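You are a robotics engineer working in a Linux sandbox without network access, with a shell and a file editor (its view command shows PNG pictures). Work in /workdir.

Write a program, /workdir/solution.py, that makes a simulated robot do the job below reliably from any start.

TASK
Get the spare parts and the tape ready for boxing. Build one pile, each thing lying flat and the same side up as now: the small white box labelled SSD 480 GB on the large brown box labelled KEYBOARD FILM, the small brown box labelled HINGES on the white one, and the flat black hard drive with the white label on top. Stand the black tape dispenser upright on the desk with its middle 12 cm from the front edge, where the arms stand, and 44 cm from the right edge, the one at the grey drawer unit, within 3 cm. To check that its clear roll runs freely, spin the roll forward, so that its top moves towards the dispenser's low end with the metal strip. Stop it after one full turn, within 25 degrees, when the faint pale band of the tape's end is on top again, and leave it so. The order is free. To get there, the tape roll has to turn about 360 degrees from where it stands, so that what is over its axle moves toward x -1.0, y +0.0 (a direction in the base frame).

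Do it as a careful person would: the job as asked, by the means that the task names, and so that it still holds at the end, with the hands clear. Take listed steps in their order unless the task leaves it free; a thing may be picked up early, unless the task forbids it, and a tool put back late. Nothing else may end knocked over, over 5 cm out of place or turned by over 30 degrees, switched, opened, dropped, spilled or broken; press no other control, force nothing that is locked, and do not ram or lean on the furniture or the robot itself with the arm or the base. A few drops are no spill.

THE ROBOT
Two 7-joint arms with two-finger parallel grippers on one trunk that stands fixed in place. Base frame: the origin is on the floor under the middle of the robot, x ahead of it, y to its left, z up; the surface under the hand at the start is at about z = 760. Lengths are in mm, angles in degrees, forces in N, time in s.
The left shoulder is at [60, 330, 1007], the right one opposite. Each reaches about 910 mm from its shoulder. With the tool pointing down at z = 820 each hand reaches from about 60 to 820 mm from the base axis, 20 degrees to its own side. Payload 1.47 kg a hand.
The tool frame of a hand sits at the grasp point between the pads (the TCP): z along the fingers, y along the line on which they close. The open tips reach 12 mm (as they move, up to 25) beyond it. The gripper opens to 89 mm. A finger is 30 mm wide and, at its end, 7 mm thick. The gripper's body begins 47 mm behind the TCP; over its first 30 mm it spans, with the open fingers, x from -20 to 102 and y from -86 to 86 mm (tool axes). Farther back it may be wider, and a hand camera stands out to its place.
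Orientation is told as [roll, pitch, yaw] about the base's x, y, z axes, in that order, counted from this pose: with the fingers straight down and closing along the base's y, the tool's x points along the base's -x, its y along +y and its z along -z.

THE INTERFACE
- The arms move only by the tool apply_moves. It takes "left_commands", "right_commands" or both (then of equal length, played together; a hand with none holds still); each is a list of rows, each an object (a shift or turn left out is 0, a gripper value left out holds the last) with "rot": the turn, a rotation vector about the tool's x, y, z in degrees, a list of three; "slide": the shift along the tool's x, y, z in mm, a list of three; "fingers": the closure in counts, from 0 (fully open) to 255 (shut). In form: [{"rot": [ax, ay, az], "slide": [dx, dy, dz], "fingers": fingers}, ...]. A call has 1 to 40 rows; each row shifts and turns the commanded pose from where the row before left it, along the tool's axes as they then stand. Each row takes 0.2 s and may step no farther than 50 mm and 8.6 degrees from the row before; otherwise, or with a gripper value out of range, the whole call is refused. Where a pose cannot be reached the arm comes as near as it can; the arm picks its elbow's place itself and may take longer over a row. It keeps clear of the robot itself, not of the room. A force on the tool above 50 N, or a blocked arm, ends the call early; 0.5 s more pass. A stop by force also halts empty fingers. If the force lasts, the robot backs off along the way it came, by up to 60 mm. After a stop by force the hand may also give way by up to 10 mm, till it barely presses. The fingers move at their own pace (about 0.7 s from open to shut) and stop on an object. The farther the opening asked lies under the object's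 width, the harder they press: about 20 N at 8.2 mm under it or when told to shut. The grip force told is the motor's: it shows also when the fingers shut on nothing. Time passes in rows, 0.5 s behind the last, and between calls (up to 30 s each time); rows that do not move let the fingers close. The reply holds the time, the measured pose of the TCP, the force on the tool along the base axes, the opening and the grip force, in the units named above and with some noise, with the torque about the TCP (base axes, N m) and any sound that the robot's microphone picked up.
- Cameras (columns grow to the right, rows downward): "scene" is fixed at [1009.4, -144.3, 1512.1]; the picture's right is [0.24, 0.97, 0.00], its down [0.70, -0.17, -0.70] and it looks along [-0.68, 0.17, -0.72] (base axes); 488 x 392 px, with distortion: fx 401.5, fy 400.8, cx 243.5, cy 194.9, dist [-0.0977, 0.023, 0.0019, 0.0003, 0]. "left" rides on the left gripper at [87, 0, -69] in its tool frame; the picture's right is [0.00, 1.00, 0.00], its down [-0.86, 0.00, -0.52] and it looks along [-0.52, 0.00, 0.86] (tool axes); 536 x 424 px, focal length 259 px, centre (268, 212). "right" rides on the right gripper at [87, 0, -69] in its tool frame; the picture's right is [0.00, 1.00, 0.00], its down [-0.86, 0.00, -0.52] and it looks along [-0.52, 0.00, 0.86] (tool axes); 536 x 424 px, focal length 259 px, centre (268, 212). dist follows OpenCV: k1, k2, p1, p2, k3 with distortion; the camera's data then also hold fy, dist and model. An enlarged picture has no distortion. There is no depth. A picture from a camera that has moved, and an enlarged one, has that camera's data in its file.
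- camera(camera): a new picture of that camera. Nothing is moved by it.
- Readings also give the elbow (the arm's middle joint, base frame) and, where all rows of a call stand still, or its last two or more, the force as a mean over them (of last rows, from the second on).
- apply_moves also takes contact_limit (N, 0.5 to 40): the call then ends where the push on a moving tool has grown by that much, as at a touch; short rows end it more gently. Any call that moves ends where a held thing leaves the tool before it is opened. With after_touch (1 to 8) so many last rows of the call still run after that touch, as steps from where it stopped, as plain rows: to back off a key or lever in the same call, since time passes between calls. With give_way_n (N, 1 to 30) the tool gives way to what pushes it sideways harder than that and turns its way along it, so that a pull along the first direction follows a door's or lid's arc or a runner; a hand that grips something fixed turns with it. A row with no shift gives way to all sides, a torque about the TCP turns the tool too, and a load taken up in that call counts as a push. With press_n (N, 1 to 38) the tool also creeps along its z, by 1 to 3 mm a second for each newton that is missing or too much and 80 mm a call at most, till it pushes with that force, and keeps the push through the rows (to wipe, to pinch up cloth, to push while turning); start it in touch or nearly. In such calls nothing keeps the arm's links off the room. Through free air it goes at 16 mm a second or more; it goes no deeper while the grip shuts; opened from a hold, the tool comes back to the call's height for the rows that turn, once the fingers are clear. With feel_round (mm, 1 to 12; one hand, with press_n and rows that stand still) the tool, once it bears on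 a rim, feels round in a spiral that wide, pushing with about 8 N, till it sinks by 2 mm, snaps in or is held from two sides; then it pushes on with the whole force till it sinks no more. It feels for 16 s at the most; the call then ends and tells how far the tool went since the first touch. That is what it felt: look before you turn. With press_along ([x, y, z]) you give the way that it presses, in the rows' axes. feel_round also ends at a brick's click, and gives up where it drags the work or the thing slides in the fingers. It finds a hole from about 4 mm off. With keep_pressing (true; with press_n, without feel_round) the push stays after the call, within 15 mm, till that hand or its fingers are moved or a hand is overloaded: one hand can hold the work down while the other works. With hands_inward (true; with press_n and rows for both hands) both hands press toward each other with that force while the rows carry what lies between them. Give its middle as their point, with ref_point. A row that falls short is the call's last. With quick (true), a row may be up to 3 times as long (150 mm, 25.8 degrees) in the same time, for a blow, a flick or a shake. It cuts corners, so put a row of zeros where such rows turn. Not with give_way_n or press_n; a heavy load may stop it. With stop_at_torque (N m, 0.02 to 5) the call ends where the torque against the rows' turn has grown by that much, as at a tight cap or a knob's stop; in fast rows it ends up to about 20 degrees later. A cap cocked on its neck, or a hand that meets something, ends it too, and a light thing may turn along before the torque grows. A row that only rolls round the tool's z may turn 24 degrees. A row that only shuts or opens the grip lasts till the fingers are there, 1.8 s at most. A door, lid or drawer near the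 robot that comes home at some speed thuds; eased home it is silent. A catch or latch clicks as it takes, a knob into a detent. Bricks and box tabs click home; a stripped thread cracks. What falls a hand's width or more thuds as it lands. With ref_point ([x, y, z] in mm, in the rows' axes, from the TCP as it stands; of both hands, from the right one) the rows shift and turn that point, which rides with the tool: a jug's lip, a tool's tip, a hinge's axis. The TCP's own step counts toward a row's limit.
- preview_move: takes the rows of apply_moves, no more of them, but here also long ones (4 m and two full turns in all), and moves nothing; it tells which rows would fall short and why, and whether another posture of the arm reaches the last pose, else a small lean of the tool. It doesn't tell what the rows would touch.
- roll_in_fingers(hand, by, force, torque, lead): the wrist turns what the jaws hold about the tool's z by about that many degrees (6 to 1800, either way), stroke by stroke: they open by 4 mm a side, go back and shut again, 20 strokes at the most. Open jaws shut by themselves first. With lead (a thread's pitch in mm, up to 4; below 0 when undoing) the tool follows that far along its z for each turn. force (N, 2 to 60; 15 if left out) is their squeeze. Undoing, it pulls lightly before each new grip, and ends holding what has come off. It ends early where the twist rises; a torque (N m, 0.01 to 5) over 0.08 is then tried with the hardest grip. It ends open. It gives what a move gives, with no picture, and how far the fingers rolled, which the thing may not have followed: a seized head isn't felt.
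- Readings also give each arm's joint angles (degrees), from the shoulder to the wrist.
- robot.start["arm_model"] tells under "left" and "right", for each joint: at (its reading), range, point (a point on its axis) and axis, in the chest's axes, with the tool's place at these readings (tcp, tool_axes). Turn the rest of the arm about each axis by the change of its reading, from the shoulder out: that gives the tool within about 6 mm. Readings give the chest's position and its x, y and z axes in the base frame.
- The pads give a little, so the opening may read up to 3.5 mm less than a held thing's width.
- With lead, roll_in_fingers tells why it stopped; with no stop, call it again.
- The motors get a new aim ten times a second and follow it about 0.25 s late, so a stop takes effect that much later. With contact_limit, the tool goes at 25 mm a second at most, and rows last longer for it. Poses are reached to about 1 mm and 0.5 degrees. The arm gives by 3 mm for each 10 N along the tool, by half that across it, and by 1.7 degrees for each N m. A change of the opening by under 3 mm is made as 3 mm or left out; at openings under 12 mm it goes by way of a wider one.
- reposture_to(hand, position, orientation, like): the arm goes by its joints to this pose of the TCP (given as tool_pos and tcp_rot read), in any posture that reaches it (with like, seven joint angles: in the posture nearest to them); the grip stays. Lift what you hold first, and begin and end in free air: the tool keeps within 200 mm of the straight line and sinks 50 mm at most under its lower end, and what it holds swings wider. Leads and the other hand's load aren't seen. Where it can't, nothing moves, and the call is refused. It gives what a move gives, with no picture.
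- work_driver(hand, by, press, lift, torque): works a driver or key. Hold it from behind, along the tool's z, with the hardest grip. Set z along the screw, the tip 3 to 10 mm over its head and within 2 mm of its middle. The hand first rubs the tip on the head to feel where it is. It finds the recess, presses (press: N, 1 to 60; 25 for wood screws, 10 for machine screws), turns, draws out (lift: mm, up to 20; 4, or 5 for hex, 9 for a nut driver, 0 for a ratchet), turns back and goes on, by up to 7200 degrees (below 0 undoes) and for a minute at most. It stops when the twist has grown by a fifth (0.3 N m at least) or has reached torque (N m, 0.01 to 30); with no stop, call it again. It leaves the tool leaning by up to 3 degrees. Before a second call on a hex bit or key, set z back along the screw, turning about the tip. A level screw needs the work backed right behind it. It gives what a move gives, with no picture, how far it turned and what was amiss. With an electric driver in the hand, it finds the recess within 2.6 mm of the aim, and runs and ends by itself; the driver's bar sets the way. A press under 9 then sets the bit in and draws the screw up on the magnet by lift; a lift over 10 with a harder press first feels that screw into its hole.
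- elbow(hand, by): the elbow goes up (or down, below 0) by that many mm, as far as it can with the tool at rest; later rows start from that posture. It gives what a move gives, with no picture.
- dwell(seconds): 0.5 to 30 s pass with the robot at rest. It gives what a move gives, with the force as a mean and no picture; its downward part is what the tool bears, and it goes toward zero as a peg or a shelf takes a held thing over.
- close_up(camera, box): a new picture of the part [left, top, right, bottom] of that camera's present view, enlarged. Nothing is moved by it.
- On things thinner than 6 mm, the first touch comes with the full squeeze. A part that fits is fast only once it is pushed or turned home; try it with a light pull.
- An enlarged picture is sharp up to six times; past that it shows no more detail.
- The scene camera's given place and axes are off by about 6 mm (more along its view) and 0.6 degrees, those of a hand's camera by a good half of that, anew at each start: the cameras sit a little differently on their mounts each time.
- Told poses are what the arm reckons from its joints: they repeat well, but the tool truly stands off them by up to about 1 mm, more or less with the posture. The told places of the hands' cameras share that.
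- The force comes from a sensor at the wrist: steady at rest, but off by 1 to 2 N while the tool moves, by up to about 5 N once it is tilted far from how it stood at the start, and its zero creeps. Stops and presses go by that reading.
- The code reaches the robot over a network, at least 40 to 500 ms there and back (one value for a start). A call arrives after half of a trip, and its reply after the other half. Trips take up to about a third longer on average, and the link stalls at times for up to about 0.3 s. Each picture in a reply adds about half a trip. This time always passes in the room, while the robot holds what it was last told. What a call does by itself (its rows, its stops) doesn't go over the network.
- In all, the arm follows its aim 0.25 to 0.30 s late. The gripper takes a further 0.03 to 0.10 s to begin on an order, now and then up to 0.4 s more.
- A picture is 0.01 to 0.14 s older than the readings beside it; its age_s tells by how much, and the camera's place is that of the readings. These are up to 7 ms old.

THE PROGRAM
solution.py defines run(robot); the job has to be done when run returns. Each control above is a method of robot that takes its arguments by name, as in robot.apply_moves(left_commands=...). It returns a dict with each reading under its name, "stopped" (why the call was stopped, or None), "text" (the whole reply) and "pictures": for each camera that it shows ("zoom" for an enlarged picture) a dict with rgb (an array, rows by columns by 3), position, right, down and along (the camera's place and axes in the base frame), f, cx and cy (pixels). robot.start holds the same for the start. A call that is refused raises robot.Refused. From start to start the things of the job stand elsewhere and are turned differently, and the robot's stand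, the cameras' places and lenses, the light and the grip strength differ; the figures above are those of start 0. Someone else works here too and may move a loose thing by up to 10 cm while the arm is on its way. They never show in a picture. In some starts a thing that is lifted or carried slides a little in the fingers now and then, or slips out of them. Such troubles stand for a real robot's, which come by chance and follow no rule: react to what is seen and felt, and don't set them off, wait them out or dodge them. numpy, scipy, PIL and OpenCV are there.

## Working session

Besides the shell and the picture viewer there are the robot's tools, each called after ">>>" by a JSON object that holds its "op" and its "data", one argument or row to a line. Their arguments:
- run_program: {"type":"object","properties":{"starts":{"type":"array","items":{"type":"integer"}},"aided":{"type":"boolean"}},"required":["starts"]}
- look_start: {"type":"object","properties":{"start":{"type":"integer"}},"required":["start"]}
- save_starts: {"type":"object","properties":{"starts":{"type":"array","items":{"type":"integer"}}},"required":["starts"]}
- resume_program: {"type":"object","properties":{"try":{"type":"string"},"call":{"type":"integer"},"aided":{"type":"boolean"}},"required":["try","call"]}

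Start 0 reads:
time_s: 0.0
left_tool_pos: [409.2, 216.2, 1041.7]
left_tcp_rot: [0.0, 0.0, 0.0]
left_ft_force: [0.0, 0.0, 0.0]
left_wrist_torque: [0.0, 0.0, 0.0]
left_finger_gap: 88.8
left_finger_force: 0.1
left_joint angles: [70.5, -31.1, -41.5, 125.3, -20.3, 79.7, -142.8]
left_elbow: [54.0, 453.1, 1278.1]
right_tool_pos: [508.0, -230.5, 1001.1]
right_tcp_rot: [-0.1, 0.0, 0.0]
right_ft_force: [0.0, 0.0, 0.0]
right_wrist_torque: [0.0, 0.0, 0.0]
right_finger_gap: 88.8
right_finger_force: 0.1
right_joint angles: [101.9, -25.5, -77.8, 113.6, -26.1, 74.0, -146.8]
right_elbow: [134.1, -433.1, 1275.8]
chest position: [-0.1, 0.0, 1007.1]
chest axes: [[1.0, -0.0002, 0.0], [0.0002, 1.0, 0.0], [0.0, 0.0, 1.0]]
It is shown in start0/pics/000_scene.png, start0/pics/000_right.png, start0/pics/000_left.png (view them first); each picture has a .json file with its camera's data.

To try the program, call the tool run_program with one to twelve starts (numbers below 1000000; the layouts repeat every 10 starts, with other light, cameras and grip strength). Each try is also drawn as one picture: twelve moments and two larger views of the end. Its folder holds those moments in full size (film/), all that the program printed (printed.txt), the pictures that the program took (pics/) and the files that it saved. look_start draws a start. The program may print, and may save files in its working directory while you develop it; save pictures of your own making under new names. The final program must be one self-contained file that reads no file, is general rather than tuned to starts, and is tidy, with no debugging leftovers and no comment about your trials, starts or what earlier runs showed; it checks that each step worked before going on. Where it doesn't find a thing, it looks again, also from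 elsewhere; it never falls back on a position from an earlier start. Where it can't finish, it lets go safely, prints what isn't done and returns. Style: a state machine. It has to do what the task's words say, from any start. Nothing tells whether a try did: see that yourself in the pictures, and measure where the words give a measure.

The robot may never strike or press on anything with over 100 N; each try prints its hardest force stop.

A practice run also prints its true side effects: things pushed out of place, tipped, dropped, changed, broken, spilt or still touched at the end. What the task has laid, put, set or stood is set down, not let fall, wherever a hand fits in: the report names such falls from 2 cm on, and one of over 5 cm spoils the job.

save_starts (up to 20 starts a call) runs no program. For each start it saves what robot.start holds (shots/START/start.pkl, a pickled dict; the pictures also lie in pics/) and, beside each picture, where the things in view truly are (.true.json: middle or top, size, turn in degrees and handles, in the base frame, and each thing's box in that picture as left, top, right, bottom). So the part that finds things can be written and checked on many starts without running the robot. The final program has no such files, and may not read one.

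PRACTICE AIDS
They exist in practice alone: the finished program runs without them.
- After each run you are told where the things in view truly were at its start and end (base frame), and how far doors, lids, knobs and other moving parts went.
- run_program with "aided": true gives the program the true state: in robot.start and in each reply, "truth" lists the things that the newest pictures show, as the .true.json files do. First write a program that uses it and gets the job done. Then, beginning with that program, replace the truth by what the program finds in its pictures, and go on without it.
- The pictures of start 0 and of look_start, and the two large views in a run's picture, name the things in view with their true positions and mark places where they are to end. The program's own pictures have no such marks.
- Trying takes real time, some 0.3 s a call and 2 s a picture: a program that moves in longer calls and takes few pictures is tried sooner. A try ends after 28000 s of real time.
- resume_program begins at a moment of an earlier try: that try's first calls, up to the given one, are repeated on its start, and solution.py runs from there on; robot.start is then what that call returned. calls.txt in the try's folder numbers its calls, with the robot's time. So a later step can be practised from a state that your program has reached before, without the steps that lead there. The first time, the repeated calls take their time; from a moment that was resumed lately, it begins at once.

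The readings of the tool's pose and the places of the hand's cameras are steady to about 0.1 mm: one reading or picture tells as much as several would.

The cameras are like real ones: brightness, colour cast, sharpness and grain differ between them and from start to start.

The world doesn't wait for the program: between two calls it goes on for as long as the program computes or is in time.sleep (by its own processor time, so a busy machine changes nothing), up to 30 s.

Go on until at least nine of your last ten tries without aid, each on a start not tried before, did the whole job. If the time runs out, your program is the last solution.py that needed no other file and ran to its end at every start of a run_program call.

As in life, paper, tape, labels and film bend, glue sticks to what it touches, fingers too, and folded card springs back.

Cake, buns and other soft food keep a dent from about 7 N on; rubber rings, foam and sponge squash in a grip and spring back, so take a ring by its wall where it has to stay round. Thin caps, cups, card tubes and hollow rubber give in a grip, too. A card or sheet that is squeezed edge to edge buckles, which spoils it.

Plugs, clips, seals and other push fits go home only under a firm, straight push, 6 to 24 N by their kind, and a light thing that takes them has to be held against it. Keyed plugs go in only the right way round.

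```bash
cd /workdir; ls -laR . | head -50; cat start0/pics/*.json; nproc; python3 -c "import cv2, scipy, numpy; print(cv2.__version__, scipy.__version__, numpy.__version__)"; python3 --version
```

```text
.:
total 16
drwxr-xr-x  4 agent agent 4096 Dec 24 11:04 .
drwxr-xr-x 22 root  root  4096 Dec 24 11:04 ..
drwxr-xr-x  2 agent agent 4096 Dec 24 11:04 pics
drwxr-xr-x  3 agent agent 4096 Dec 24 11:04 start0

./pics:
total 8
drwxr-xr-x 2 agent agent 4096 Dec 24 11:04 .
drwxr-xr-x 4 agent agent 4096 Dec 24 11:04 ..

./start0:
total 12
drwxr-xr-x 3 agent agent 4096 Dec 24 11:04 .
drwxr-xr-x 4 agent agent 4096 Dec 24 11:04 ..
drwxr-xr-x 2 agent agent 4096 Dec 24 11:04 pics

./start0/pics:
total 1040
drwxr-xr-x 2 agent agent   4096 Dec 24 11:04 .
drwxr-xr-x 3 agent agent   4096 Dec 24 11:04 ..
-rw-r--r-- 1 agent agent    194 Jan  1  1970 000_left.json
-rw-r--r-- 1 agent agent 354604 Jan  1  1970 000_left.png
-rw-r--r-- 1 agent agent    195 Jan  1  1970 000_right.json
-rw-r--r-- 1 agent agent 379441 Jan  1  1970 000_right.png
-rw-r--r-- 1 agent agent    274 Jan  1  1970 000_scene.json
-rw-r--r-- 1 agent agent 303120 Jan  1  1970 000_scene.png
{"position": [322.6, 217.0, 1111.1], "right": [0.0004, 1.0, -0.0016], "down": [0.8566, 0.0004, 0.5159], "along": [0.5159, -0.0016, -0.8566], "f": 259.1, "cx": 268.0, "cy": 212.0, "age_s": 0.029}{"position": [422.3, -230.4, 1070.2], "right": [0.0004, 1.0, -0.0027], "down": [0.8567, 0.0011, 0.5158], "along": [0.5158, -0.0026, -0.8567], "f": 259.1, "cx": 268.0, "cy": 212.0, "age_s": 0.034}{"position": [1009.4, -144.3, 1512.1], "right": [0.2434, 0.9699, 0.0], "down": [0.6957, -0.1746, -0.6968], "along": [-0.6758, 0.1696, -0.7173], "f": 401.5, "cx": 243.5, "cy": 194.9, "fy": 400.8, "dist": [-0.0977, 0.023, 0.0019, 0.0003, 0], "model": "radial",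 "age_s": 0.078}2
4.12.0 1.16.1 2.3.5
Python 3.13.15
```

View /workdir/start0/pics/000_scene.png

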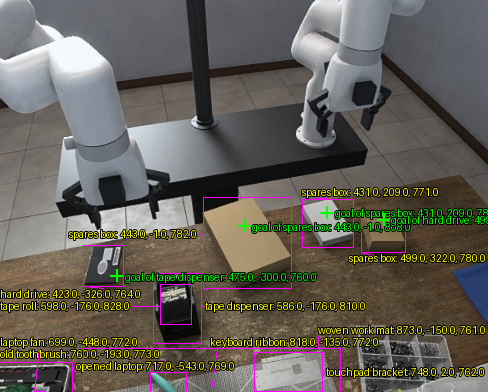

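View /workdir/start0/pics/000_right.png

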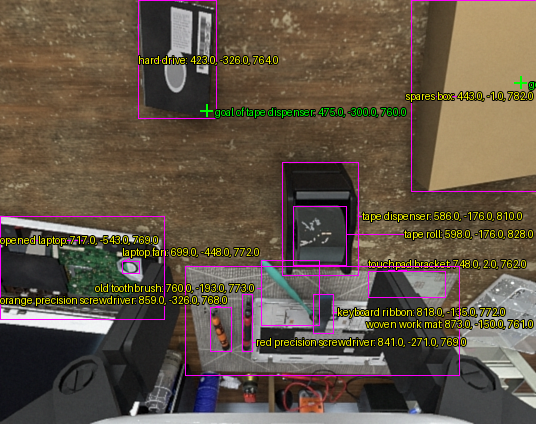

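View /workdir/start0/pics/000_left.png

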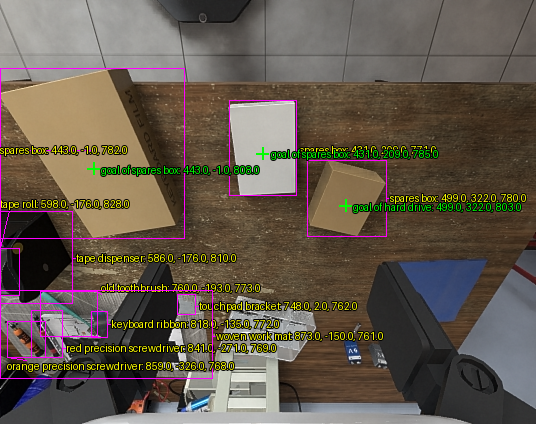

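>>> {"op": "save_starts", "data": {
  "starts": [0,1,2,3,4,5,6,7,8,9,10,11,12,13,14,15,16,17,18,19]
}}

```text
shots/0: start.pkl, pics/000_scene.true.json, pics/000_right.true.json, pics/000_left.true.json
shots/1: start.pkl, pics/000_scene.true.json, pics/000_right.true.json, pics/000_left.true.json
shots/2: start.pkl, pics/000_scene.true.json, pics/000_right.true.json, pics/000_left.true.json
shots/3: start.pkl, pics/000_scene.true.json, pics/000_right.true.json, pics/000_left.true.json
shots/4: start.pkl, pics/000_scene.true.json, pics/000_right.true.json, pics/000_left.true.json
shots/5: start.pkl, pics/000_scene.true.json, pics/000_right.true.json, pics/000_left.true.json
shots/6: start.pkl, pics/000_scene.true.json, pics/000_right.true.json, pics/000_left.true.json
shots/7: start.pkl, pics/000_scene.true.json, pics/000_right.true.json, pics/000_left.true.json
shots/8: start.pkl, pics/000_scene.true.json, pics/000_right.true.json, pics/000_left.true.json
shots/9: start.pkl, pics/000_scene.true.json, pics/000_right.true.json, pics/000_left.true.json
shots/10: start.pkl, pics/000_scene.true.json, pics/000_right.true.json, pics/000_left.true.json
shots/11: start.pkl, pics/000_scene.true.json, pics/000_right.true.json, pics/000_left.true.json
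shots/12: start.pkl, pics/000_scene.true.json, pics/000_right.true.json, pics/000_left.true.json
shots/13: start.pkl, pics/000_scene.true.json, pics/000_right.true.json, pics/000_left.true.json
shots/14: start.pkl, pics/000_scene.true.json, pics/000_right.true.json, pics/000_left.true.json
shots/15: start.pkl, pics/000_scene.true.json, pics/000_right.true.json, pics/000_left.true.json
shots/16: start.pkl, pics/000_scene.true.json, pics/000_right.true.json, pics/000_left.true.json
shots/17: start.pkl, pics/000_scene.true.json, pics/000_right.true.json, pics/000_left.true.json
shots/18: start.pkl, pics/000_scene.true.json, pics/000_right.true.json, pics/000_left.true.json
shots/19: start.pkl, pics/000_scene.true.json, pics/000_right.true.json, pics/000_left.true.json
```

```bash
cd /workdir; ls shots/0 shots/0/pics; cat shots/0/pics/000_scene.true.json; echo; python3 -c "
import pickle
d=pickle.load(open('shots/0/start.pkl','rb'))
for k,v in d.items():
    if k=='pictures':
        for c,p in v.items(): print(c,{kk:(vv if kk!='rgb' else vv.shape) for kk,vv in p.items()})
    else: print(k,repr(v))
"
```

```text
shots/0:
pics
start.pkl

shots/0/pics:
000_left.json
000_left.png
000_left.true.json
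000_right.json
000_right.png
000_right.true.json
000_scene.json
000_scene.png
000_scene.true.json
{"time_s": 0.0, "things": [{"name": "tape roll", "centre": [598.0, -176.0, 828.0], "moves": "turns", "axis": [0.0, -1.0, 0.0], "pivot": [598.0, -176.0, 828.0], "now": -0.0, "shut_open": [0.0, 360.0], "box": [160, 284, 191, 324]}, {"name": "spares box", "centre": [431.0, 209.0, 771.0], "size": [120.0, 80.0, 22.0], "yaw": -176.0, "tilt": 0, "foot_top_z": [760.0, 782.0], "box": [302, 199, 353, 247]}, {"name": "spares box", "centre": [443.0, -1.0, 782.0], "size": [200.0, 130.0, 45.0], "yaw": -170.0, "tilt": 0, "foot_top_z": [760.0, 805.0], "box": [203, 197, 291, 288]}, {"name": "spares box", "centre": [499.0, 322.0, 780.0], "size": [90.0, 75.0, 40.0], "yaw": 166.0, "tilt": 0, "foot_top_z": [760.0, 800.0], "box": [361, 212, 405, 252]}, {"name": "hard drive", "centre": [423.0, -326.0, 764.0], "size": [70.0, 100.0, 8.0], "yaw": 79.0, "tilt": 0, "foot_top_z": [760.0, 768.0], "box": [83, 245, 123, 286]}, {"name": "tape dispenser", "centre": [586.0, -176.0, 810.0], "size": [74.0, 106.0, 101.0], "yaw": -90.0, "tilt": 0, "foot_top_z": [760.0, 861.0], "box": [153, 273, 201, 343]}, {"name": "bare desk edge", "top": [475.0, -40.0, 760.0], "size": [1320.0, 240.0], "yaw": -90.0}, {"name": "old toothbrush", "centre": [760.0, -193.0, 773.0], "size": [164.0, 16.0, 15.0], "yaw": 37.0, "tilt": 4, "foot_top_z": [760.0, 785.0], "box": [150, 372, 186, 400]}, {"name": "laptop fan", "centre": [699.0, -448.0, 772.0], "moves": "turns", "axis": [0.0, 0.0, 1.0], "pivot": [699.0, -448.0, 772.0], "now": -0.0, "shut_open": [0.0, 360.0], "box": [34, 391, 44, 396]}, {"name": "keyboard ribbon", "centre": [818.0, -135.0, 772.0], "corners": [[870.0, -125.0, 770.0], [768.0, -122.0, 765.0], [768.0, -146.0, 769.0],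 [868.0, -149.0, 770.0]], "top_z": 781.0, "own_corners": [[768.0, -122.0, 765.0], [768.0, -146.0, 769.0], [868.0, -149.0, 770.0], [870.0, -125.0, 770.0]], "lies_open": 1.0, "box": [210, 397, 224, 400]}, {"name": "touchpad bracket", "centre": [748.0, 2.0, 762.0], "size": [122.0, 57.0, 2.0], "yaw": -94.0, "tilt": 0, "foot_top_z": [761.0, 763.0], "box": [254, 352, 322, 391]}, {"name": "red precision screwdriver", "centre": [841.0, -271.0, 769.0], "size": [15.0, 15.0, 156.0], "yaw": 86.0, "tilt": 90, "foot_top_z": [761.0, 777.0]}, {"name": "opened laptop", "centre": [717.0, -543.0, 769.0], "size": [279.0, 186.0, 18.0], "yaw": -100.0, "tilt": 0, "foot_top_z": [760.0, 778.0], "box": [-5, 362, 72, 397]}, {"name": "woven work mat", "centre": [873.0, -150.0, 761.0], "size": [450.0, 311.0, 1.0], "yaw": -92.0, "tilt": 0, "foot_top_z": [760.0, 761.0], "box": [83, 348, 340, 399]}, {"name": "orange precision screwdriver", "centre": [859.0, -326.0, 768.0], "size": [16.0, 16.0, 121.0], "yaw": 99.0, "tilt": 91, "foot_top_z": [759.0, 777.0]}]}
stopped None
text 'time_s: 0.0\nleft_tool_pos: [409.2, 216.2, 1041.7]\nleft_tcp_rot: [0.0, 0.0, 0.0]\nleft_ft_force: [0.0, 0.0, 0.0]\nleft_wrist_torque: [0.0, 0.0, 0.0]\nleft_finger_gap: 88.8\nleft_finger_force: 0.1\nleft_joint angles: [70.5, -31.1, -41.5, 125.3, -20.3, 79.7, -142.8]\nleft_elbow: [54.0, 453.1, 1278.1]\nright_tool_pos: [508.0, -230.5, 1001.1]\nright_tcp_rot: [-0.1, 0.0, 0.0]\nright_ft_force: [0.0, 0.0, 0.0]\nright_wrist_torque: [0.0, 0.0, 0.0]\nright_finger_gap: 88.8\nright_finger_force: 0.1\nright_joint angles: [101.9, -25.5, -77.8, 113.6, -26.1, 74.0, -146.8]\nright_elbow: [134.1, -433.1, 1275.8]\nchest position: [-0.1, 0.0, 1007.1]\nchest axes: [[1.0, -0.0002, 0.0], [0.0002, 1.0, 0.0], [0.0, 0.0, 1.0]]'
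time_s 0.0
left_tool_pos [409.2, 216.2, 1041.7]
left_tcp_rot [0.0, 0.0, 0.0]
left_ft_force [0.0, 0.0, 0.0]
left_wrist_torque [0.0, 0.0, 0.0]
left_finger_gap 88.8
left_finger_force 0.1
left_joint angles [70.5, -31.1, -41.5, 125.3, -20.3, 79.7, -142.8]
left_elbow [54.0, 453.1, 1278.1]
right_tool_pos [508.0, -230.5, 1001.1]
right_tcp_rot [-0.1, 0.0, 0.0]
right_ft_force [0.0, 0.0, 0.0]
right_wrist_torque [0.0, 0.0, 0.0]
right_finger_gap 88.8
right_finger_force 0.1
right_joint angles [101.9, -25.5, -77.8, 113.6, -26.1, 74.0, -146.8]
right_elbow [134.1, -433.1, 1275.8]
chest position [-0.1, 0.0, 1007.1]
chest axes [[1.0, -0.0002, 0.0], [0.0002, 1.0, 0.0], [0.0, 0.0, 1.0]]
scene {'position': array([1009.4, -144.3, 1512.1]), 'right': array([0.2434, 0.9699, 0.    ]), 'down': array([ 0.6957, -0.1746, -0.6968]), 'along': array([-0.6758,  0.1696, -0.7173]), 'f': 401.5, 'cx': 243.5, 'cy': 194.9, 'fy': 400.8, 'dist': array([-0.0977,  0.023 ,  0.0019,  0.0003,  0.    ]), 'model': 'radial', 'age_s': 0.078, 'rgb': (392, 488, 3)}
right {'position': array([ 422.3, -230.4, 1070.2]), 'right': array([ 4.0e-04,  1.0e+00, -2.7e-03]), 'down': array([0.8567, 0.0011, 0.5158]), 'along': array([ 0.5158, -0.0026, -0.8567]), 'f': 259.1, 'cx': 268.0, 'cy': 212.0, 'age_s': 0.034, 'rgb': (424, 536, 3)}
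left {'position': array([ 322.6,  217. , 1111.1]), 'right': array([ 4.0e-04,  1.0e+00, -1.6e-03]), 'down': array([8.566e-01, 4.000e-04, 5.159e-01]), 'along': array([ 0.5159, -0.0016, -0.8566]), 'f': 259.1, 'cx': 268.0, 'cy': 212.0, 'age_s': 0.029, 'rgb': (424, 536, 3)}
arm_model {'left': {'at': [70.53, -31.13, -41.47, 125.3, -20.35, 79.66, -142.82], 'range': [[-175.0, 175.0], [-116.0, 118.0], [-175.0, 175.0], [-3.0, 181.0], [-175.0, 175.0], [-95.0, 178.0], [-175.0, 175.0]], 'point': [[60.0, 330.0, 0.0], [60.0, 330.0, 0.0], [9.5, 472.8, 250.8], [53.5, 452.7, 271.1], [348.5, 262.5, 281.5], [348.5, 262.5, 281.5], [409.1, 216.4, 184.6]], 'axis': [[0.0, 0.0, -1.0], [0.9428, 0.3333, 0.0], [0.1723, -0.4875, -0.856], [0.5176, 0.7841, -0.3424], [-0.7835, 0.5951, 0.1785], [0.6048, 0.7964, -0.0003], [-0.0006, 0.0008, 1.0]], 'slides': [False, False, False, False, False, False, False], 'tcp': [409.2, 216.3, 34.8], 'tool_axes': [[-1.0, 0.0006, -0.0006], [0.0006, 1.0, -0.0008], [0.0006, -0.0008, -1.0]]}, 'right': {'at': [101.89, -25.55, -77.75, 113.59, -26.12, 73.96, -146.82], 'range': [[-175.0, 175.0], [-116.0, 118.0], [-175.0, 175.0], [-3.0, 181.0], [-175.0, 175.0], [-95.0, 178.0], [-175.0, 175.0]], 'point': [[60.0, -330.0, 0.0], [60.0, -330.0, 0.0], [86.0, -453.7, 264.4], [134.2, -433.3, 269.2], [444.5, -271.3, 241.1], [444.5, -271.3, 241.1], [508.2, -230.0, 144.0]], 'axis': [[0.0, 0.0, 1.0], [-0.9786, -0.206, 0.0], [0.0888, -0.422, 0.9022], [-0.3892, 0.8191, 0.4215], [0.8047, 0.525, -0.2773], [-0.5469, 0.8372, -0.0018], [0.0002, -0.002, -1.0]], 'slides': [False, False, False, False, False, False, False], 'tcp': [508.2, -230.3, -5.8], 'tool_axes': [[-1.0, 0.0004, -0.0002], [0.0005, 1.0, -0.002], [0.0002, -0.002, -1.0]]}}
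```

```bash
cd /workdir; mkdir -p dev; cat > dev/summ.py <<'E'
import json,pickle,sys,glob
for s in range(20):
    d=pickle.load(open(f'shots/{s}/start.pkl','rb'))
    th={}
    for c in ['scene','left','right']:
        for t in json.load(open(f'shots/{s}/pics/000_{c}.true.json'))['things']:
            key=(t['name'],tuple(t.get('size',[])))
            th[key]=t
    print('==',s,d['left_tool_pos'],d['left_tcp_rot'],d['right_tool_pos'],d['right_tcp_rot'],d['chest position'],d['scene']['position'] if 'scene' in d else d['pictures']['scene']['position'])
    for k,t in th.items():
        if k[0] in('spares box','hard drive','tape dispenser','tape roll','bare desk edge') or s in (0,1):
            print('   ',k,t.get('centre',t.get('top')),t.get('yaw'),t.get('axis'),t.get('now'))
E
python3 dev/summ.py
```

```text
== 0 [409.2, 216.2, 1041.7] [0.0, 0.0, 0.0] [508.0, -230.5, 1001.1] [-0.1, 0.0, 0.0] [-0.1, 0.0, 1007.1] [1009.4 -144.3 1512.1]
    ('tape roll', ()) [598.0, -176.0, 828.0] None [0.0, -1.0, 0.0] -0.0
    ('spares box', (120.0, 80.0, 22.0)) [431.0, 209.0, 771.0] -176.0 None None
    ('spares box', (200.0, 130.0, 45.0)) [443.0, -1.0, 782.0] -170.0 None None
    ('spares box', (90.0, 75.0, 40.0)) [499.0, 322.0, 780.0] 166.0 None None
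    ('hard drive', (70.0, 100.0, 8.0)) [423.0, -326.0, 764.0] 79.0 None None
    ('tape dispenser', (74.0, 106.0, 101.0)) [586.0, -176.0, 810.0] -90.0 None None
    ('bare desk edge', (1320.0, 240.0)) [475.0, -40.0, 760.0] -90.0 None None
    ('old toothbrush', (164.0, 16.0, 15.0)) [760.0, -193.0, 773.0] 37.0 None None
    ('laptop fan', ()) [699.0, -448.0, 772.0] None [0.0, 0.0, 1.0] -0.0
    ('keyboard ribbon', ()) [818.0, -135.0, 772.0] None None None
    ('touchpad bracket', (122.0, 57.0, 2.0)) [748.0, 2.0, 762.0] -94.0 None None
    ('red precision screwdriver', (15.0, 15.0, 156.0)) [841.0, -271.0, 769.0] 86.0 None None
    ('opened laptop', (279.0, 186.0, 18.0)) [717.0, -543.0, 769.0] -100.0 None None
    ('woven work mat', (450.0, 311.0, 1.0)) [873.0, -150.0, 761.0] -92.0 None None
    ('orange precision screwdriver', (16.0, 16.0, 121.0)) [859.0, -326.0, 768.0] 99.0 None None
== 1 [386.1, 255.8, 1085.1] [0.0, 0.0, 0.0] [470.1, -643.3, 1015.4] [0.0, 0.0, -0.1] [0.1, -0.0, 1007.0] [1013.7 -156.3 1711.2]
    ('tape roll', ()) [577.0, -178.0, 828.0] None [0.0, -1.0, 0.0] -0.0
    ('spares box', (120.0, 80.0, 22.0)) [534.0, 331.0, 771.0] -159.0 None None
    ('spares box', (200.0, 130.0, 45.0)) [593.0, -30.0, 782.0] 10.0 None None
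    ('spares box', (90.0, 75.0, 40.0)) [402.0, 328.0, 780.0] -74.0 None None
    ('hard drive', (70.0, 100.0, 8.0)) [393.0, -190.0, 764.0] -120.0 None None
    ('tape dispenser', (74.0, 106.0, 101.0)) [565.0, -178.0, 810.0] -90.0 None None
    ('bare desk edge', (1320.0, 240.0)) [475.0, -40.0, 760.0] -90.0 None None
    ('opened laptop', (279.0, 186.0, 18.0)) [717.0, -543.0, 769.0] -100.0 None None
    ('laptop fan', ()) [699.0, -448.0, 772.0] None [0.0, 0.0, 1.0] -0.0
    ('laptop lid', ()) [839.0, -565.0, 866.0] None [0.18, 0.98, 0.0] 108.5
== 2 [434.0, 161.0, 1000.9] [0.0, 0.0, 0.0] [441.1, -263.2, 1004.1] [0.0, 0.0, 0.0] [-0.0, 0.1, 1007.0] [ 896.6 -326.2 1563. ]
    ('tape roll', ()) [616.0, -265.0, 828.0] None [0.0, -1.0, 0.0] -0.0
    ('spares box', (120.0, 80.0, 22.0)) [499.0, 329.0, 771.0] 27.0 None None
    ('spares box', (200.0, 130.0, 45.0)) [584.0, -2.0, 782.0] -88.0 None None
    ('spares box', (90.0, 75.0, 40.0)) [448.0, 82.0, 780.0] 111.0 None None
    ('hard drive', (70.0, 100.0, 8.0)) [404.0, -213.0, 764.0] 47.0 None None
    ('tape dispenser', (74.0, 106.0, 101.0)) [604.0, -265.0, 810.0] -90.0 None None
    ('bare desk edge', (1320.0, 240.0)) [475.0, -90.0, 760.0] -90.0 None None
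== 3 [463.1, 265.4, 1025.8] [-0.1, -0.1, 0.1] [450.1, -667.7, 1052.6] [0.0, 0.0, 0.0] [-0.1, 0.1, 1007.0] [1062.6 -421.3 1679. ]
    ('tape roll', ()) [616.0, -197.0, 828.0] None [0.0, -1.0, 0.0] -0.0
    ('spares box', (120.0, 80.0, 22.0)) [580.0, 377.0, 771.0] -53.0 None None
    ('spares box', (200.0, 130.0, 45.0)) [597.0, 26.0, 782.0] 172.0 None None
    ('spares box', (90.0, 75.0, 40.0)) [432.0, 144.0, 780.0] 98.0 None None
    ('hard drive', (70.0, 100.0, 8.0)) [481.0, -191.0, 764.0] -15.0 None None
    ('tape dispenser', (74.0, 106.0, 101.0)) [604.0, -197.0, 810.0] -90.0 None None
    ('bare desk edge', (1320.0, 240.0)) [525.0, -40.0, 760.0] -90.0 None None
== 4 [421.5, 191.0, 1058.6] [0.0, 0.1, 0.0] [354.4, -601.7, 1045.5] [0.1, 0.1, -0.1] [0.0, -0.2, 1007.2] [ 511.4  696.1 1484.4]
    ('tape roll', ()) [709.0, -230.0, 828.0] None [0.0, -1.0, 0.0] -0.0
    ('spares box', (120.0, 80.0, 22.0)) [637.0, 337.0, 771.0] -11.0 None None
    ('spares box', (200.0, 130.0, 45.0)) [548.0, -30.0, 782.0] 83.0 None None
    ('spares box', (90.0, 75.0, 40.0)) [588.0, 182.0, 780.0] 145.0 None None
    ('hard drive', (70.0, 100.0, 8.0)) [537.0, -220.0, 764.0] 156.0 None None
    ('tape dispenser', (74.0, 106.0, 101.0)) [697.0, -230.0, 810.0] -90.0 None None
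== 5 [407.8, 218.7, 1036.0] [0.0, 0.1, -0.1] [354.8, -601.3, 1016.1] [-0.1, 0.0, 0.0] [-0.1, 0.2, 1007.1] [1121.8   17.4 1697.9]
    ('tape roll', ()) [710.0, -157.0, 828.0] None [0.0, -1.0, 0.0] -0.0
    ('spares box', (120.0, 80.0, 22.0)) [522.0, 332.0, 771.0] 151.0 None None
    ('spares box', (200.0, 130.0, 45.0)) [693.0, 28.0, 782.0] 67.0 None None
    ('spares box', (90.0, 75.0, 40.0)) [519.0, 77.0, 780.0] -133.0 None None
    ('hard drive', (70.0, 100.0, 8.0)) [550.0, -199.0, 764.0] 165.0 None None
    ('tape dispenser', (74.0, 106.0, 101.0)) [698.0, -157.0, 810.0] -90.0 None None
    ('bare desk edge', (1320.0, 240.0)) [575.0, -40.0, 760.0] -90.0 None None
== 6 [483.5, 231.6, 990.4] [0.0, -0.1, 0.0] [343.0, -613.4, 1021.2] [0.0, 0.0, 0.0] [-0.0, -0.1, 1006.9] [ 708.2  576.  1457.6]
    ('tape roll', ()) [669.0, -275.0, 828.0] None [0.0, -1.0, 0.0] -0.0
    ('spares box', (120.0, 80.0, 22.0)) [626.0, 235.0, 771.0] -53.0 None None
    ('spares box', (200.0, 130.0, 45.0)) [601.0, 30.0, 782.0] 35.0 None None
    ('spares box', (90.0, 75.0, 40.0)) [465.0, 220.0, 780.0] 41.0 None None
    ('hard drive', (70.0, 100.0, 8.0)) [468.0, -224.0, 764.0] 57.0 None None
    ('tape dispenser', (74.0, 106.0, 101.0)) [657.0, -275.0, 810.0] -90.0 None None
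    ('bare desk edge', (1320.0, 240.0)) [525.0, -90.0, 760.0] -90.0 None None
== 7 [405.2, 275.3, 1035.2] [0.0, 0.0, 0.0] [470.9, -642.4, 1000.4] [0.0, 0.0, 0.0] [0.3, 0.0, 1007.1] [1040.7  -86.  1755.9]
    ('tape roll', ()) [605.0, -186.0, 828.0] None [0.0, -1.0, 0.0] -0.0
    ('spares box', (120.0, 80.0, 22.0)) [515.0, 426.0, 771.0] 54.0 None None
    ('spares box', (200.0, 130.0, 45.0)) [588.0, 119.0, 782.0] -19.0 None None
    ('spares box', (90.0, 75.0, 40.0)) [402.0, 122.0, 780.0] 30.0 None None
    ('hard drive', (70.0, 100.0, 8.0)) [456.0, -137.0, 764.0] -17.0 None None
    ('tape dispenser', (74.0, 106.0, 101.0)) [593.0, -186.0, 810.0] -90.0 None None
    ('bare desk edge', (1320.0, 240.0)) [475.0, 10.0, 760.0] -90.0 None None
== 8 [405.2, 223.8, 1069.7] [0.0, 0.0, 0.0] [466.2, -648.7, 988.8] [-0.1, 0.0, 0.0] [-0.2, 0.1, 1007.0] [1026.1 -501.6 1670.1]
    ('tape roll', ()) [585.0, -186.0, 828.0] None [0.0, -1.0, 0.0] -0.0
    ('spares box', (120.0, 80.0, 22.0)) [574.0, 466.0, 771.0] 83.0 None None
    ('spares box', (200.0, 130.0, 45.0)) [580.0, 50.0, 782.0] -90.0 None None
    ('spares box', (90.0, 75.0, 40.0)) [432.0, 82.0, 780.0] 61.0 None None
    ('hard drive', (70.0, 100.0, 8.0)) [395.0, -129.0, 764.0] -146.0 None None
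    ('tape dispenser', (74.0, 106.0, 101.0)) [573.0, -186.0, 810.0] -90.0 None None
    ('bare desk edge', (1320.0, 240.0)) [475.0, 10.0, 760.0] -90.0 None None
== 9 [470.3, 252.4, 991.5] [0.0, 0.0, -0.1] [478.0, -133.9, 986.8] [0.0, 0.1, 0.0] [0.1, 0.1, 1006.9] [ 945.9 -535.8 1438.3]
    ('tape roll', ()) [534.0, -187.0, 828.0] None [0.0, -1.0, 0.0] -0.0
    ('spares box', (120.0, 80.0, 22.0)) [649.0, 316.0, 771.0] 91.0 None None
    ('spares box', (200.0, 130.0, 45.0)) [642.0, 43.0, 782.0] 93.0 None None
    ('spares box', (90.0, 75.0, 40.0)) [537.0, 378.0, 780.0] 25.0 None None
    ('hard drive', (70.0, 100.0, 8.0)) [492.0, 53.0, 764.0] 172.0 None None
    ('tape dispenser', (74.0, 106.0, 101.0)) [522.0, -187.0, 810.0] -90.0 None None
    ('bare desk edge', (1320.0, 240.0)) [525.0, -40.0, 760.0] -90.0 None None
== 10 [490.0, 225.9, 1004.0] [0.0, 0.1, -0.1] [583.2, -290.7, 1012.6] [0.0, 0.0, -0.2] [-0.0, 0.0, 1007.0] [   5.2 -590.  1890.1]
    ('tape roll', ()) [598.0, -176.0, 828.0] None [0.0, -1.0, 0.0] -0.0
    ('spares box', (120.0, 80.0, 22.0)) [431.0, 209.0, 771.0] -176.0 None None
    ('spares box', (200.0, 130.0, 45.0)) [443.0, -1.0, 782.0] -170.0 None None
    ('spares box', (90.0, 75.0, 40.0)) [499.0, 322.0, 780.0] 166.0 None None
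    ('hard drive', (70.0, 100.0, 8.0)) [423.0, -326.0, 764.0] 79.0 None None
    ('tape dispenser', (74.0, 106.0, 101.0)) [586.0, -176.0, 810.0] -90.0 None None
    ('bare desk edge', (1320.0, 240.0)) [475.0, -40.0, 760.0] -90.0 None None
== 11 [444.3, 296.3, 1011.8] [0.0, -0.1, 0.0] [429.7, -172.3, 1067.9] [0.0, 0.0, 0.0] [-0.1, 0.1, 1007.0] [ 817.  -599.6 1366.2]
    ('tape roll', ()) [577.0, -178.0, 828.0] None [0.0, -1.0, 0.0] -0.0
    ('spares box', (120.0, 80.0, 22.0)) [534.0, 331.0, 771.0] -159.0 None None
    ('spares box', (200.0, 130.0, 45.0)) [593.0, -30.0, 782.0] 10.0 None None
    ('spares box', (90.0, 75.0, 40.0)) [402.0, 328.0, 780.0] -74.0 None None
    ('hard drive', (70.0, 100.0, 8.0)) [393.0, -190.0, 764.0] -120.0 None None
    ('tape dispenser', (74.0, 106.0, 101.0)) [565.0, -178.0, 810.0] -90.0 None None
    ('bare desk edge', (1320.0, 240.0)) [475.0, -40.0, 760.0] -90.0 None None
== 12 [377.2, 104.3, 1079.2] [0.0, 0.0, -0.1] [336.2, -620.0, 997.5] [0.0, 0.0, 0.0] [0.2, 0.2, 1007.0] [ 487.6 -836.7 1569.1]
    ('tape roll', ()) [616.0, -265.0, 828.0] None [0.0, -1.0, 0.0] -0.0
    ('spares box', (120.0, 80.0, 22.0)) [499.0, 329.0, 771.0] 27.0 None None
    ('spares box', (200.0, 130.0, 45.0)) [584.0, -2.0, 782.0] -88.0 None None
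    ('spares box', (90.0, 75.0, 40.0)) [448.0, 82.0, 780.0] 111.0 None None
    ('hard drive', (70.0, 100.0, 8.0)) [404.0, -213.0, 764.0] 47.0 None None
    ('tape dispenser', (74.0, 106.0, 101.0)) [604.0, -265.0, 810.0] -90.0 None None
    ('bare desk edge', (1320.0, 240.0)) [475.0, -90.0, 760.0] -90.0 None None
== 13 [449.1, 247.4, 989.5] [0.0, 0.0, 0.0] [450.6, -667.5, 1029.2] [0.0, 0.0, 0.0] [-0.1, -0.2, 1007.0] [1081.9 -350.4 1688.9]
    ('tape roll', ()) [616.0, -197.0, 828.0] None [0.0, -1.0, 0.0] -0.0
    ('spares box', (120.0, 80.0, 22.0)) [580.0, 377.0, 771.0] -53.0 None None
    ('spares box', (200.0, 130.0, 45.0)) [597.0, 26.0, 782.0] 172.0 None None
    ('spares box', (90.0, 75.0, 40.0)) [432.0, 144.0, 780.0] 98.0 None None
    ('hard drive', (70.0, 100.0, 8.0)) [481.0, -191.0, 764.0] -15.0 None None
    ('tape dispenser', (74.0, 106.0, 101.0)) [604.0, -197.0, 810.0] -90.0 None None
    ('bare desk edge', (1320.0, 240.0)) [525.0, -40.0, 760.0] -90.0 None None
== 14 [434.1, 160.5, 1004.9] [0.0, 0.0, 0.0] [354.1, -602.0, 1052.0] [0.0, -0.2, -0.2] [0.0, 0.1, 1007.0] [1006.1 -412.7 1724. ]
    ('tape roll', ()) [709.0, -230.0, 828.0] None [0.0, -1.0, 0.0] -0.0
    ('spares box', (120.0, 80.0, 22.0)) [637.0, 337.0, 771.0] -11.0 None None
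    ('spares box', (200.0, 130.0, 45.0)) [548.0, -30.0, 782.0] 83.0 None None
    ('spares box', (90.0, 75.0, 40.0)) [588.0, 182.0, 780.0] 145.0 None None
    ('hard drive', (70.0, 100.0, 8.0)) [537.0, -220.0, 764.0] 156.0 None None
    ('tape dispenser', (74.0, 106.0, 101.0)) [697.0, -230.0, 810.0] -90.0 None None
== 15 [464.3, 170.8, 975.6] [0.0, 0.1, 0.0] [413.8, -205.5, 1026.8] [0.2, 0.1, -0.4] [0.1, -0.1, 1007.1] [1086.5   45.3 1584.1]
    ('tape roll', ()) [710.0, -157.0, 828.0] None [0.0, -1.0, 0.0] -0.0
    ('spares box', (120.0, 80.0, 22.0)) [522.0, 332.0, 771.0] 151.0 None None
    ('spares box', (200.0, 130.0, 45.0)) [693.0, 28.0, 782.0] 67.0 None None
    ('spares box', (90.0, 75.0, 40.0)) [519.0, 77.0, 780.0] -133.0 None None
    ('hard drive', (70.0, 100.0, 8.0)) [550.0, -199.0, 764.0] 165.0 None None
    ('tape dispenser', (74.0, 106.0, 101.0)) [698.0, -157.0, 810.0] -90.0 None None
    ('bare desk edge', (1320.0, 240.0)) [575.0, -40.0, 760.0] -90.0 None None
== 16 [376.0, 107.9, 1064.8] [0.0, -0.1, -0.1] [342.9, -613.6, 1054.1] [0.0, 0.0, 0.0] [0.2, -0.0, 1007.0] [ 412.   908.  1649.2]
    ('tape roll', ()) [669.0, -275.0, 828.0] None [0.0, -1.0, 0.0] -0.0
    ('spares box', (120.0, 80.0, 22.0)) [626.0, 235.0, 771.0] -53.0 None None
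    ('spares box', (200.0, 130.0, 45.0)) [601.0, 30.0, 782.0] 35.0 None None
    ('spares box', (90.0, 75.0, 40.0)) [465.0, 220.0, 780.0] 41.0 None None
    ('hard drive', (70.0, 100.0, 8.0)) [468.0, -224.0, 764.0] 57.0 None None
    ('tape dispenser', (74.0, 106.0, 101.0)) [657.0, -275.0, 810.0] -90.0 None None
    ('bare desk edge', (1320.0, 240.0)) [525.0, -90.0, 760.0] -90.0 None None
== 17 [472.7, 210.3, 1001.8] [0.0, 0.0, 0.0] [470.5, -642.7, 985.2] [0.0, 0.0, -0.1] [0.0, 0.0, 1007.0] [ 954.4 -501.4 1702.6]
    ('tape roll', ()) [605.0, -186.0, 828.0] None [0.0, -1.0, 0.0] -0.0
    ('spares box', (120.0, 80.0, 22.0)) [515.0, 426.0, 771.0] 54.0 None None
    ('spares box', (200.0, 130.0, 45.0)) [588.0, 119.0, 782.0] -19.0 None None
    ('spares box', (90.0, 75.0, 40.0)) [402.0, 122.0, 780.0] 30.0 None None
    ('hard drive', (70.0, 100.0, 8.0)) [456.0, -137.0, 764.0] -17.0 None None
    ('tape dispenser', (74.0, 106.0, 101.0)) [593.0, -186.0, 810.0] -90.0 None None
    ('bare desk edge', (1320.0, 240.0)) [475.0, 10.0, 760.0] -90.0 None None
== 18 [460.0, 298.1, 1040.4] [0.0, 0.0, -0.1] [434.6, -158.1, 1033.1] [0.0, 0.0, 0.0] [-0.0, -0.0, 1007.0] [1049.2 -195.8 1468.5]
    ('tape roll', ()) [585.0, -186.0, 828.0] None [0.0, -1.0, 0.0] -0.0
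    ('spares box', (120.0, 80.0, 22.0)) [574.0, 466.0, 771.0] 83.0 None None
    ('spares box', (200.0, 130.0, 45.0)) [580.0, 50.0, 782.0] -90.0 None None
    ('spares box', (90.0, 75.0, 40.0)) [432.0, 82.0, 780.0] 61.0 None None
    ('hard drive', (70.0, 100.0, 8.0)) [395.0, -129.0, 764.0] -146.0 None None
    ('tape dispenser', (74.0, 106.0, 101.0)) [573.0, -186.0, 810.0] -90.0 None None
    ('bare desk edge', (1320.0, 240.0)) [475.0, 10.0, 760.0] -90.0 None None
== 19 [391.2, 246.4, 1082.0] [0.1, 0.1, -0.1] [436.1, -153.9, 1019.8] [0.0, 0.0, 0.0] [-0.1, 0.1, 1007.1] [1050.1 -279.3 1551. ]
    ('tape roll', ()) [534.0, -187.0, 828.0] None [0.0, -1.0, 0.0] -0.0
    ('spares box', (120.0, 80.0, 22.0)) [649.0, 316.0, 771.0] 91.0 None None
    ('spares box', (200.0, 130.0, 45.0)) [642.0, 43.0, 782.0] 93.0 None None
    ('spares box', (90.0, 75.0, 40.0)) [537.0, 378.0, 780.0] 25.0 None None
    ('hard drive', (70.0, 100.0, 8.0)) [492.0, 53.0, 764.0] 172.0 None None
    ('tape dispenser', (74.0, 106.0, 101.0)) [522.0, -187.0, 810.0] -90.0 None None
    ('bare desk edge', (1320.0, 240.0)) [525.0, -40.0, 760.0] -90.0 None None
```

```bash
cd /workdir; cat > dev/mont.py <<'E'
import pickle,numpy as np,cv2
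for name,rng in (('a',range(0,4)),('b',range(4,8)),('c',range(8,12))):
    rows=[]
    for s in rng:
        d=pickle.load(open(f'shots/{s}/start.pkl','rb'))
        ims=[]
        for c in ['scene','right','left']:
            im=d['pictures'][c]['rgb'] if 'pictures' in d else d[c]['rgb']
            o=np.zeros((424,536,3),np.uint8);o[:im.shape[0],:im.shape[1]]=im[:424,:536];ims.append(o)
        rows.append(np.hstack(ims))
    cv2.imwrite(f'dev/m_{name}.png',np.vstack(rows)[:,:,::-1])
E
python3 dev/mont.py
```

```text
(no output)
```

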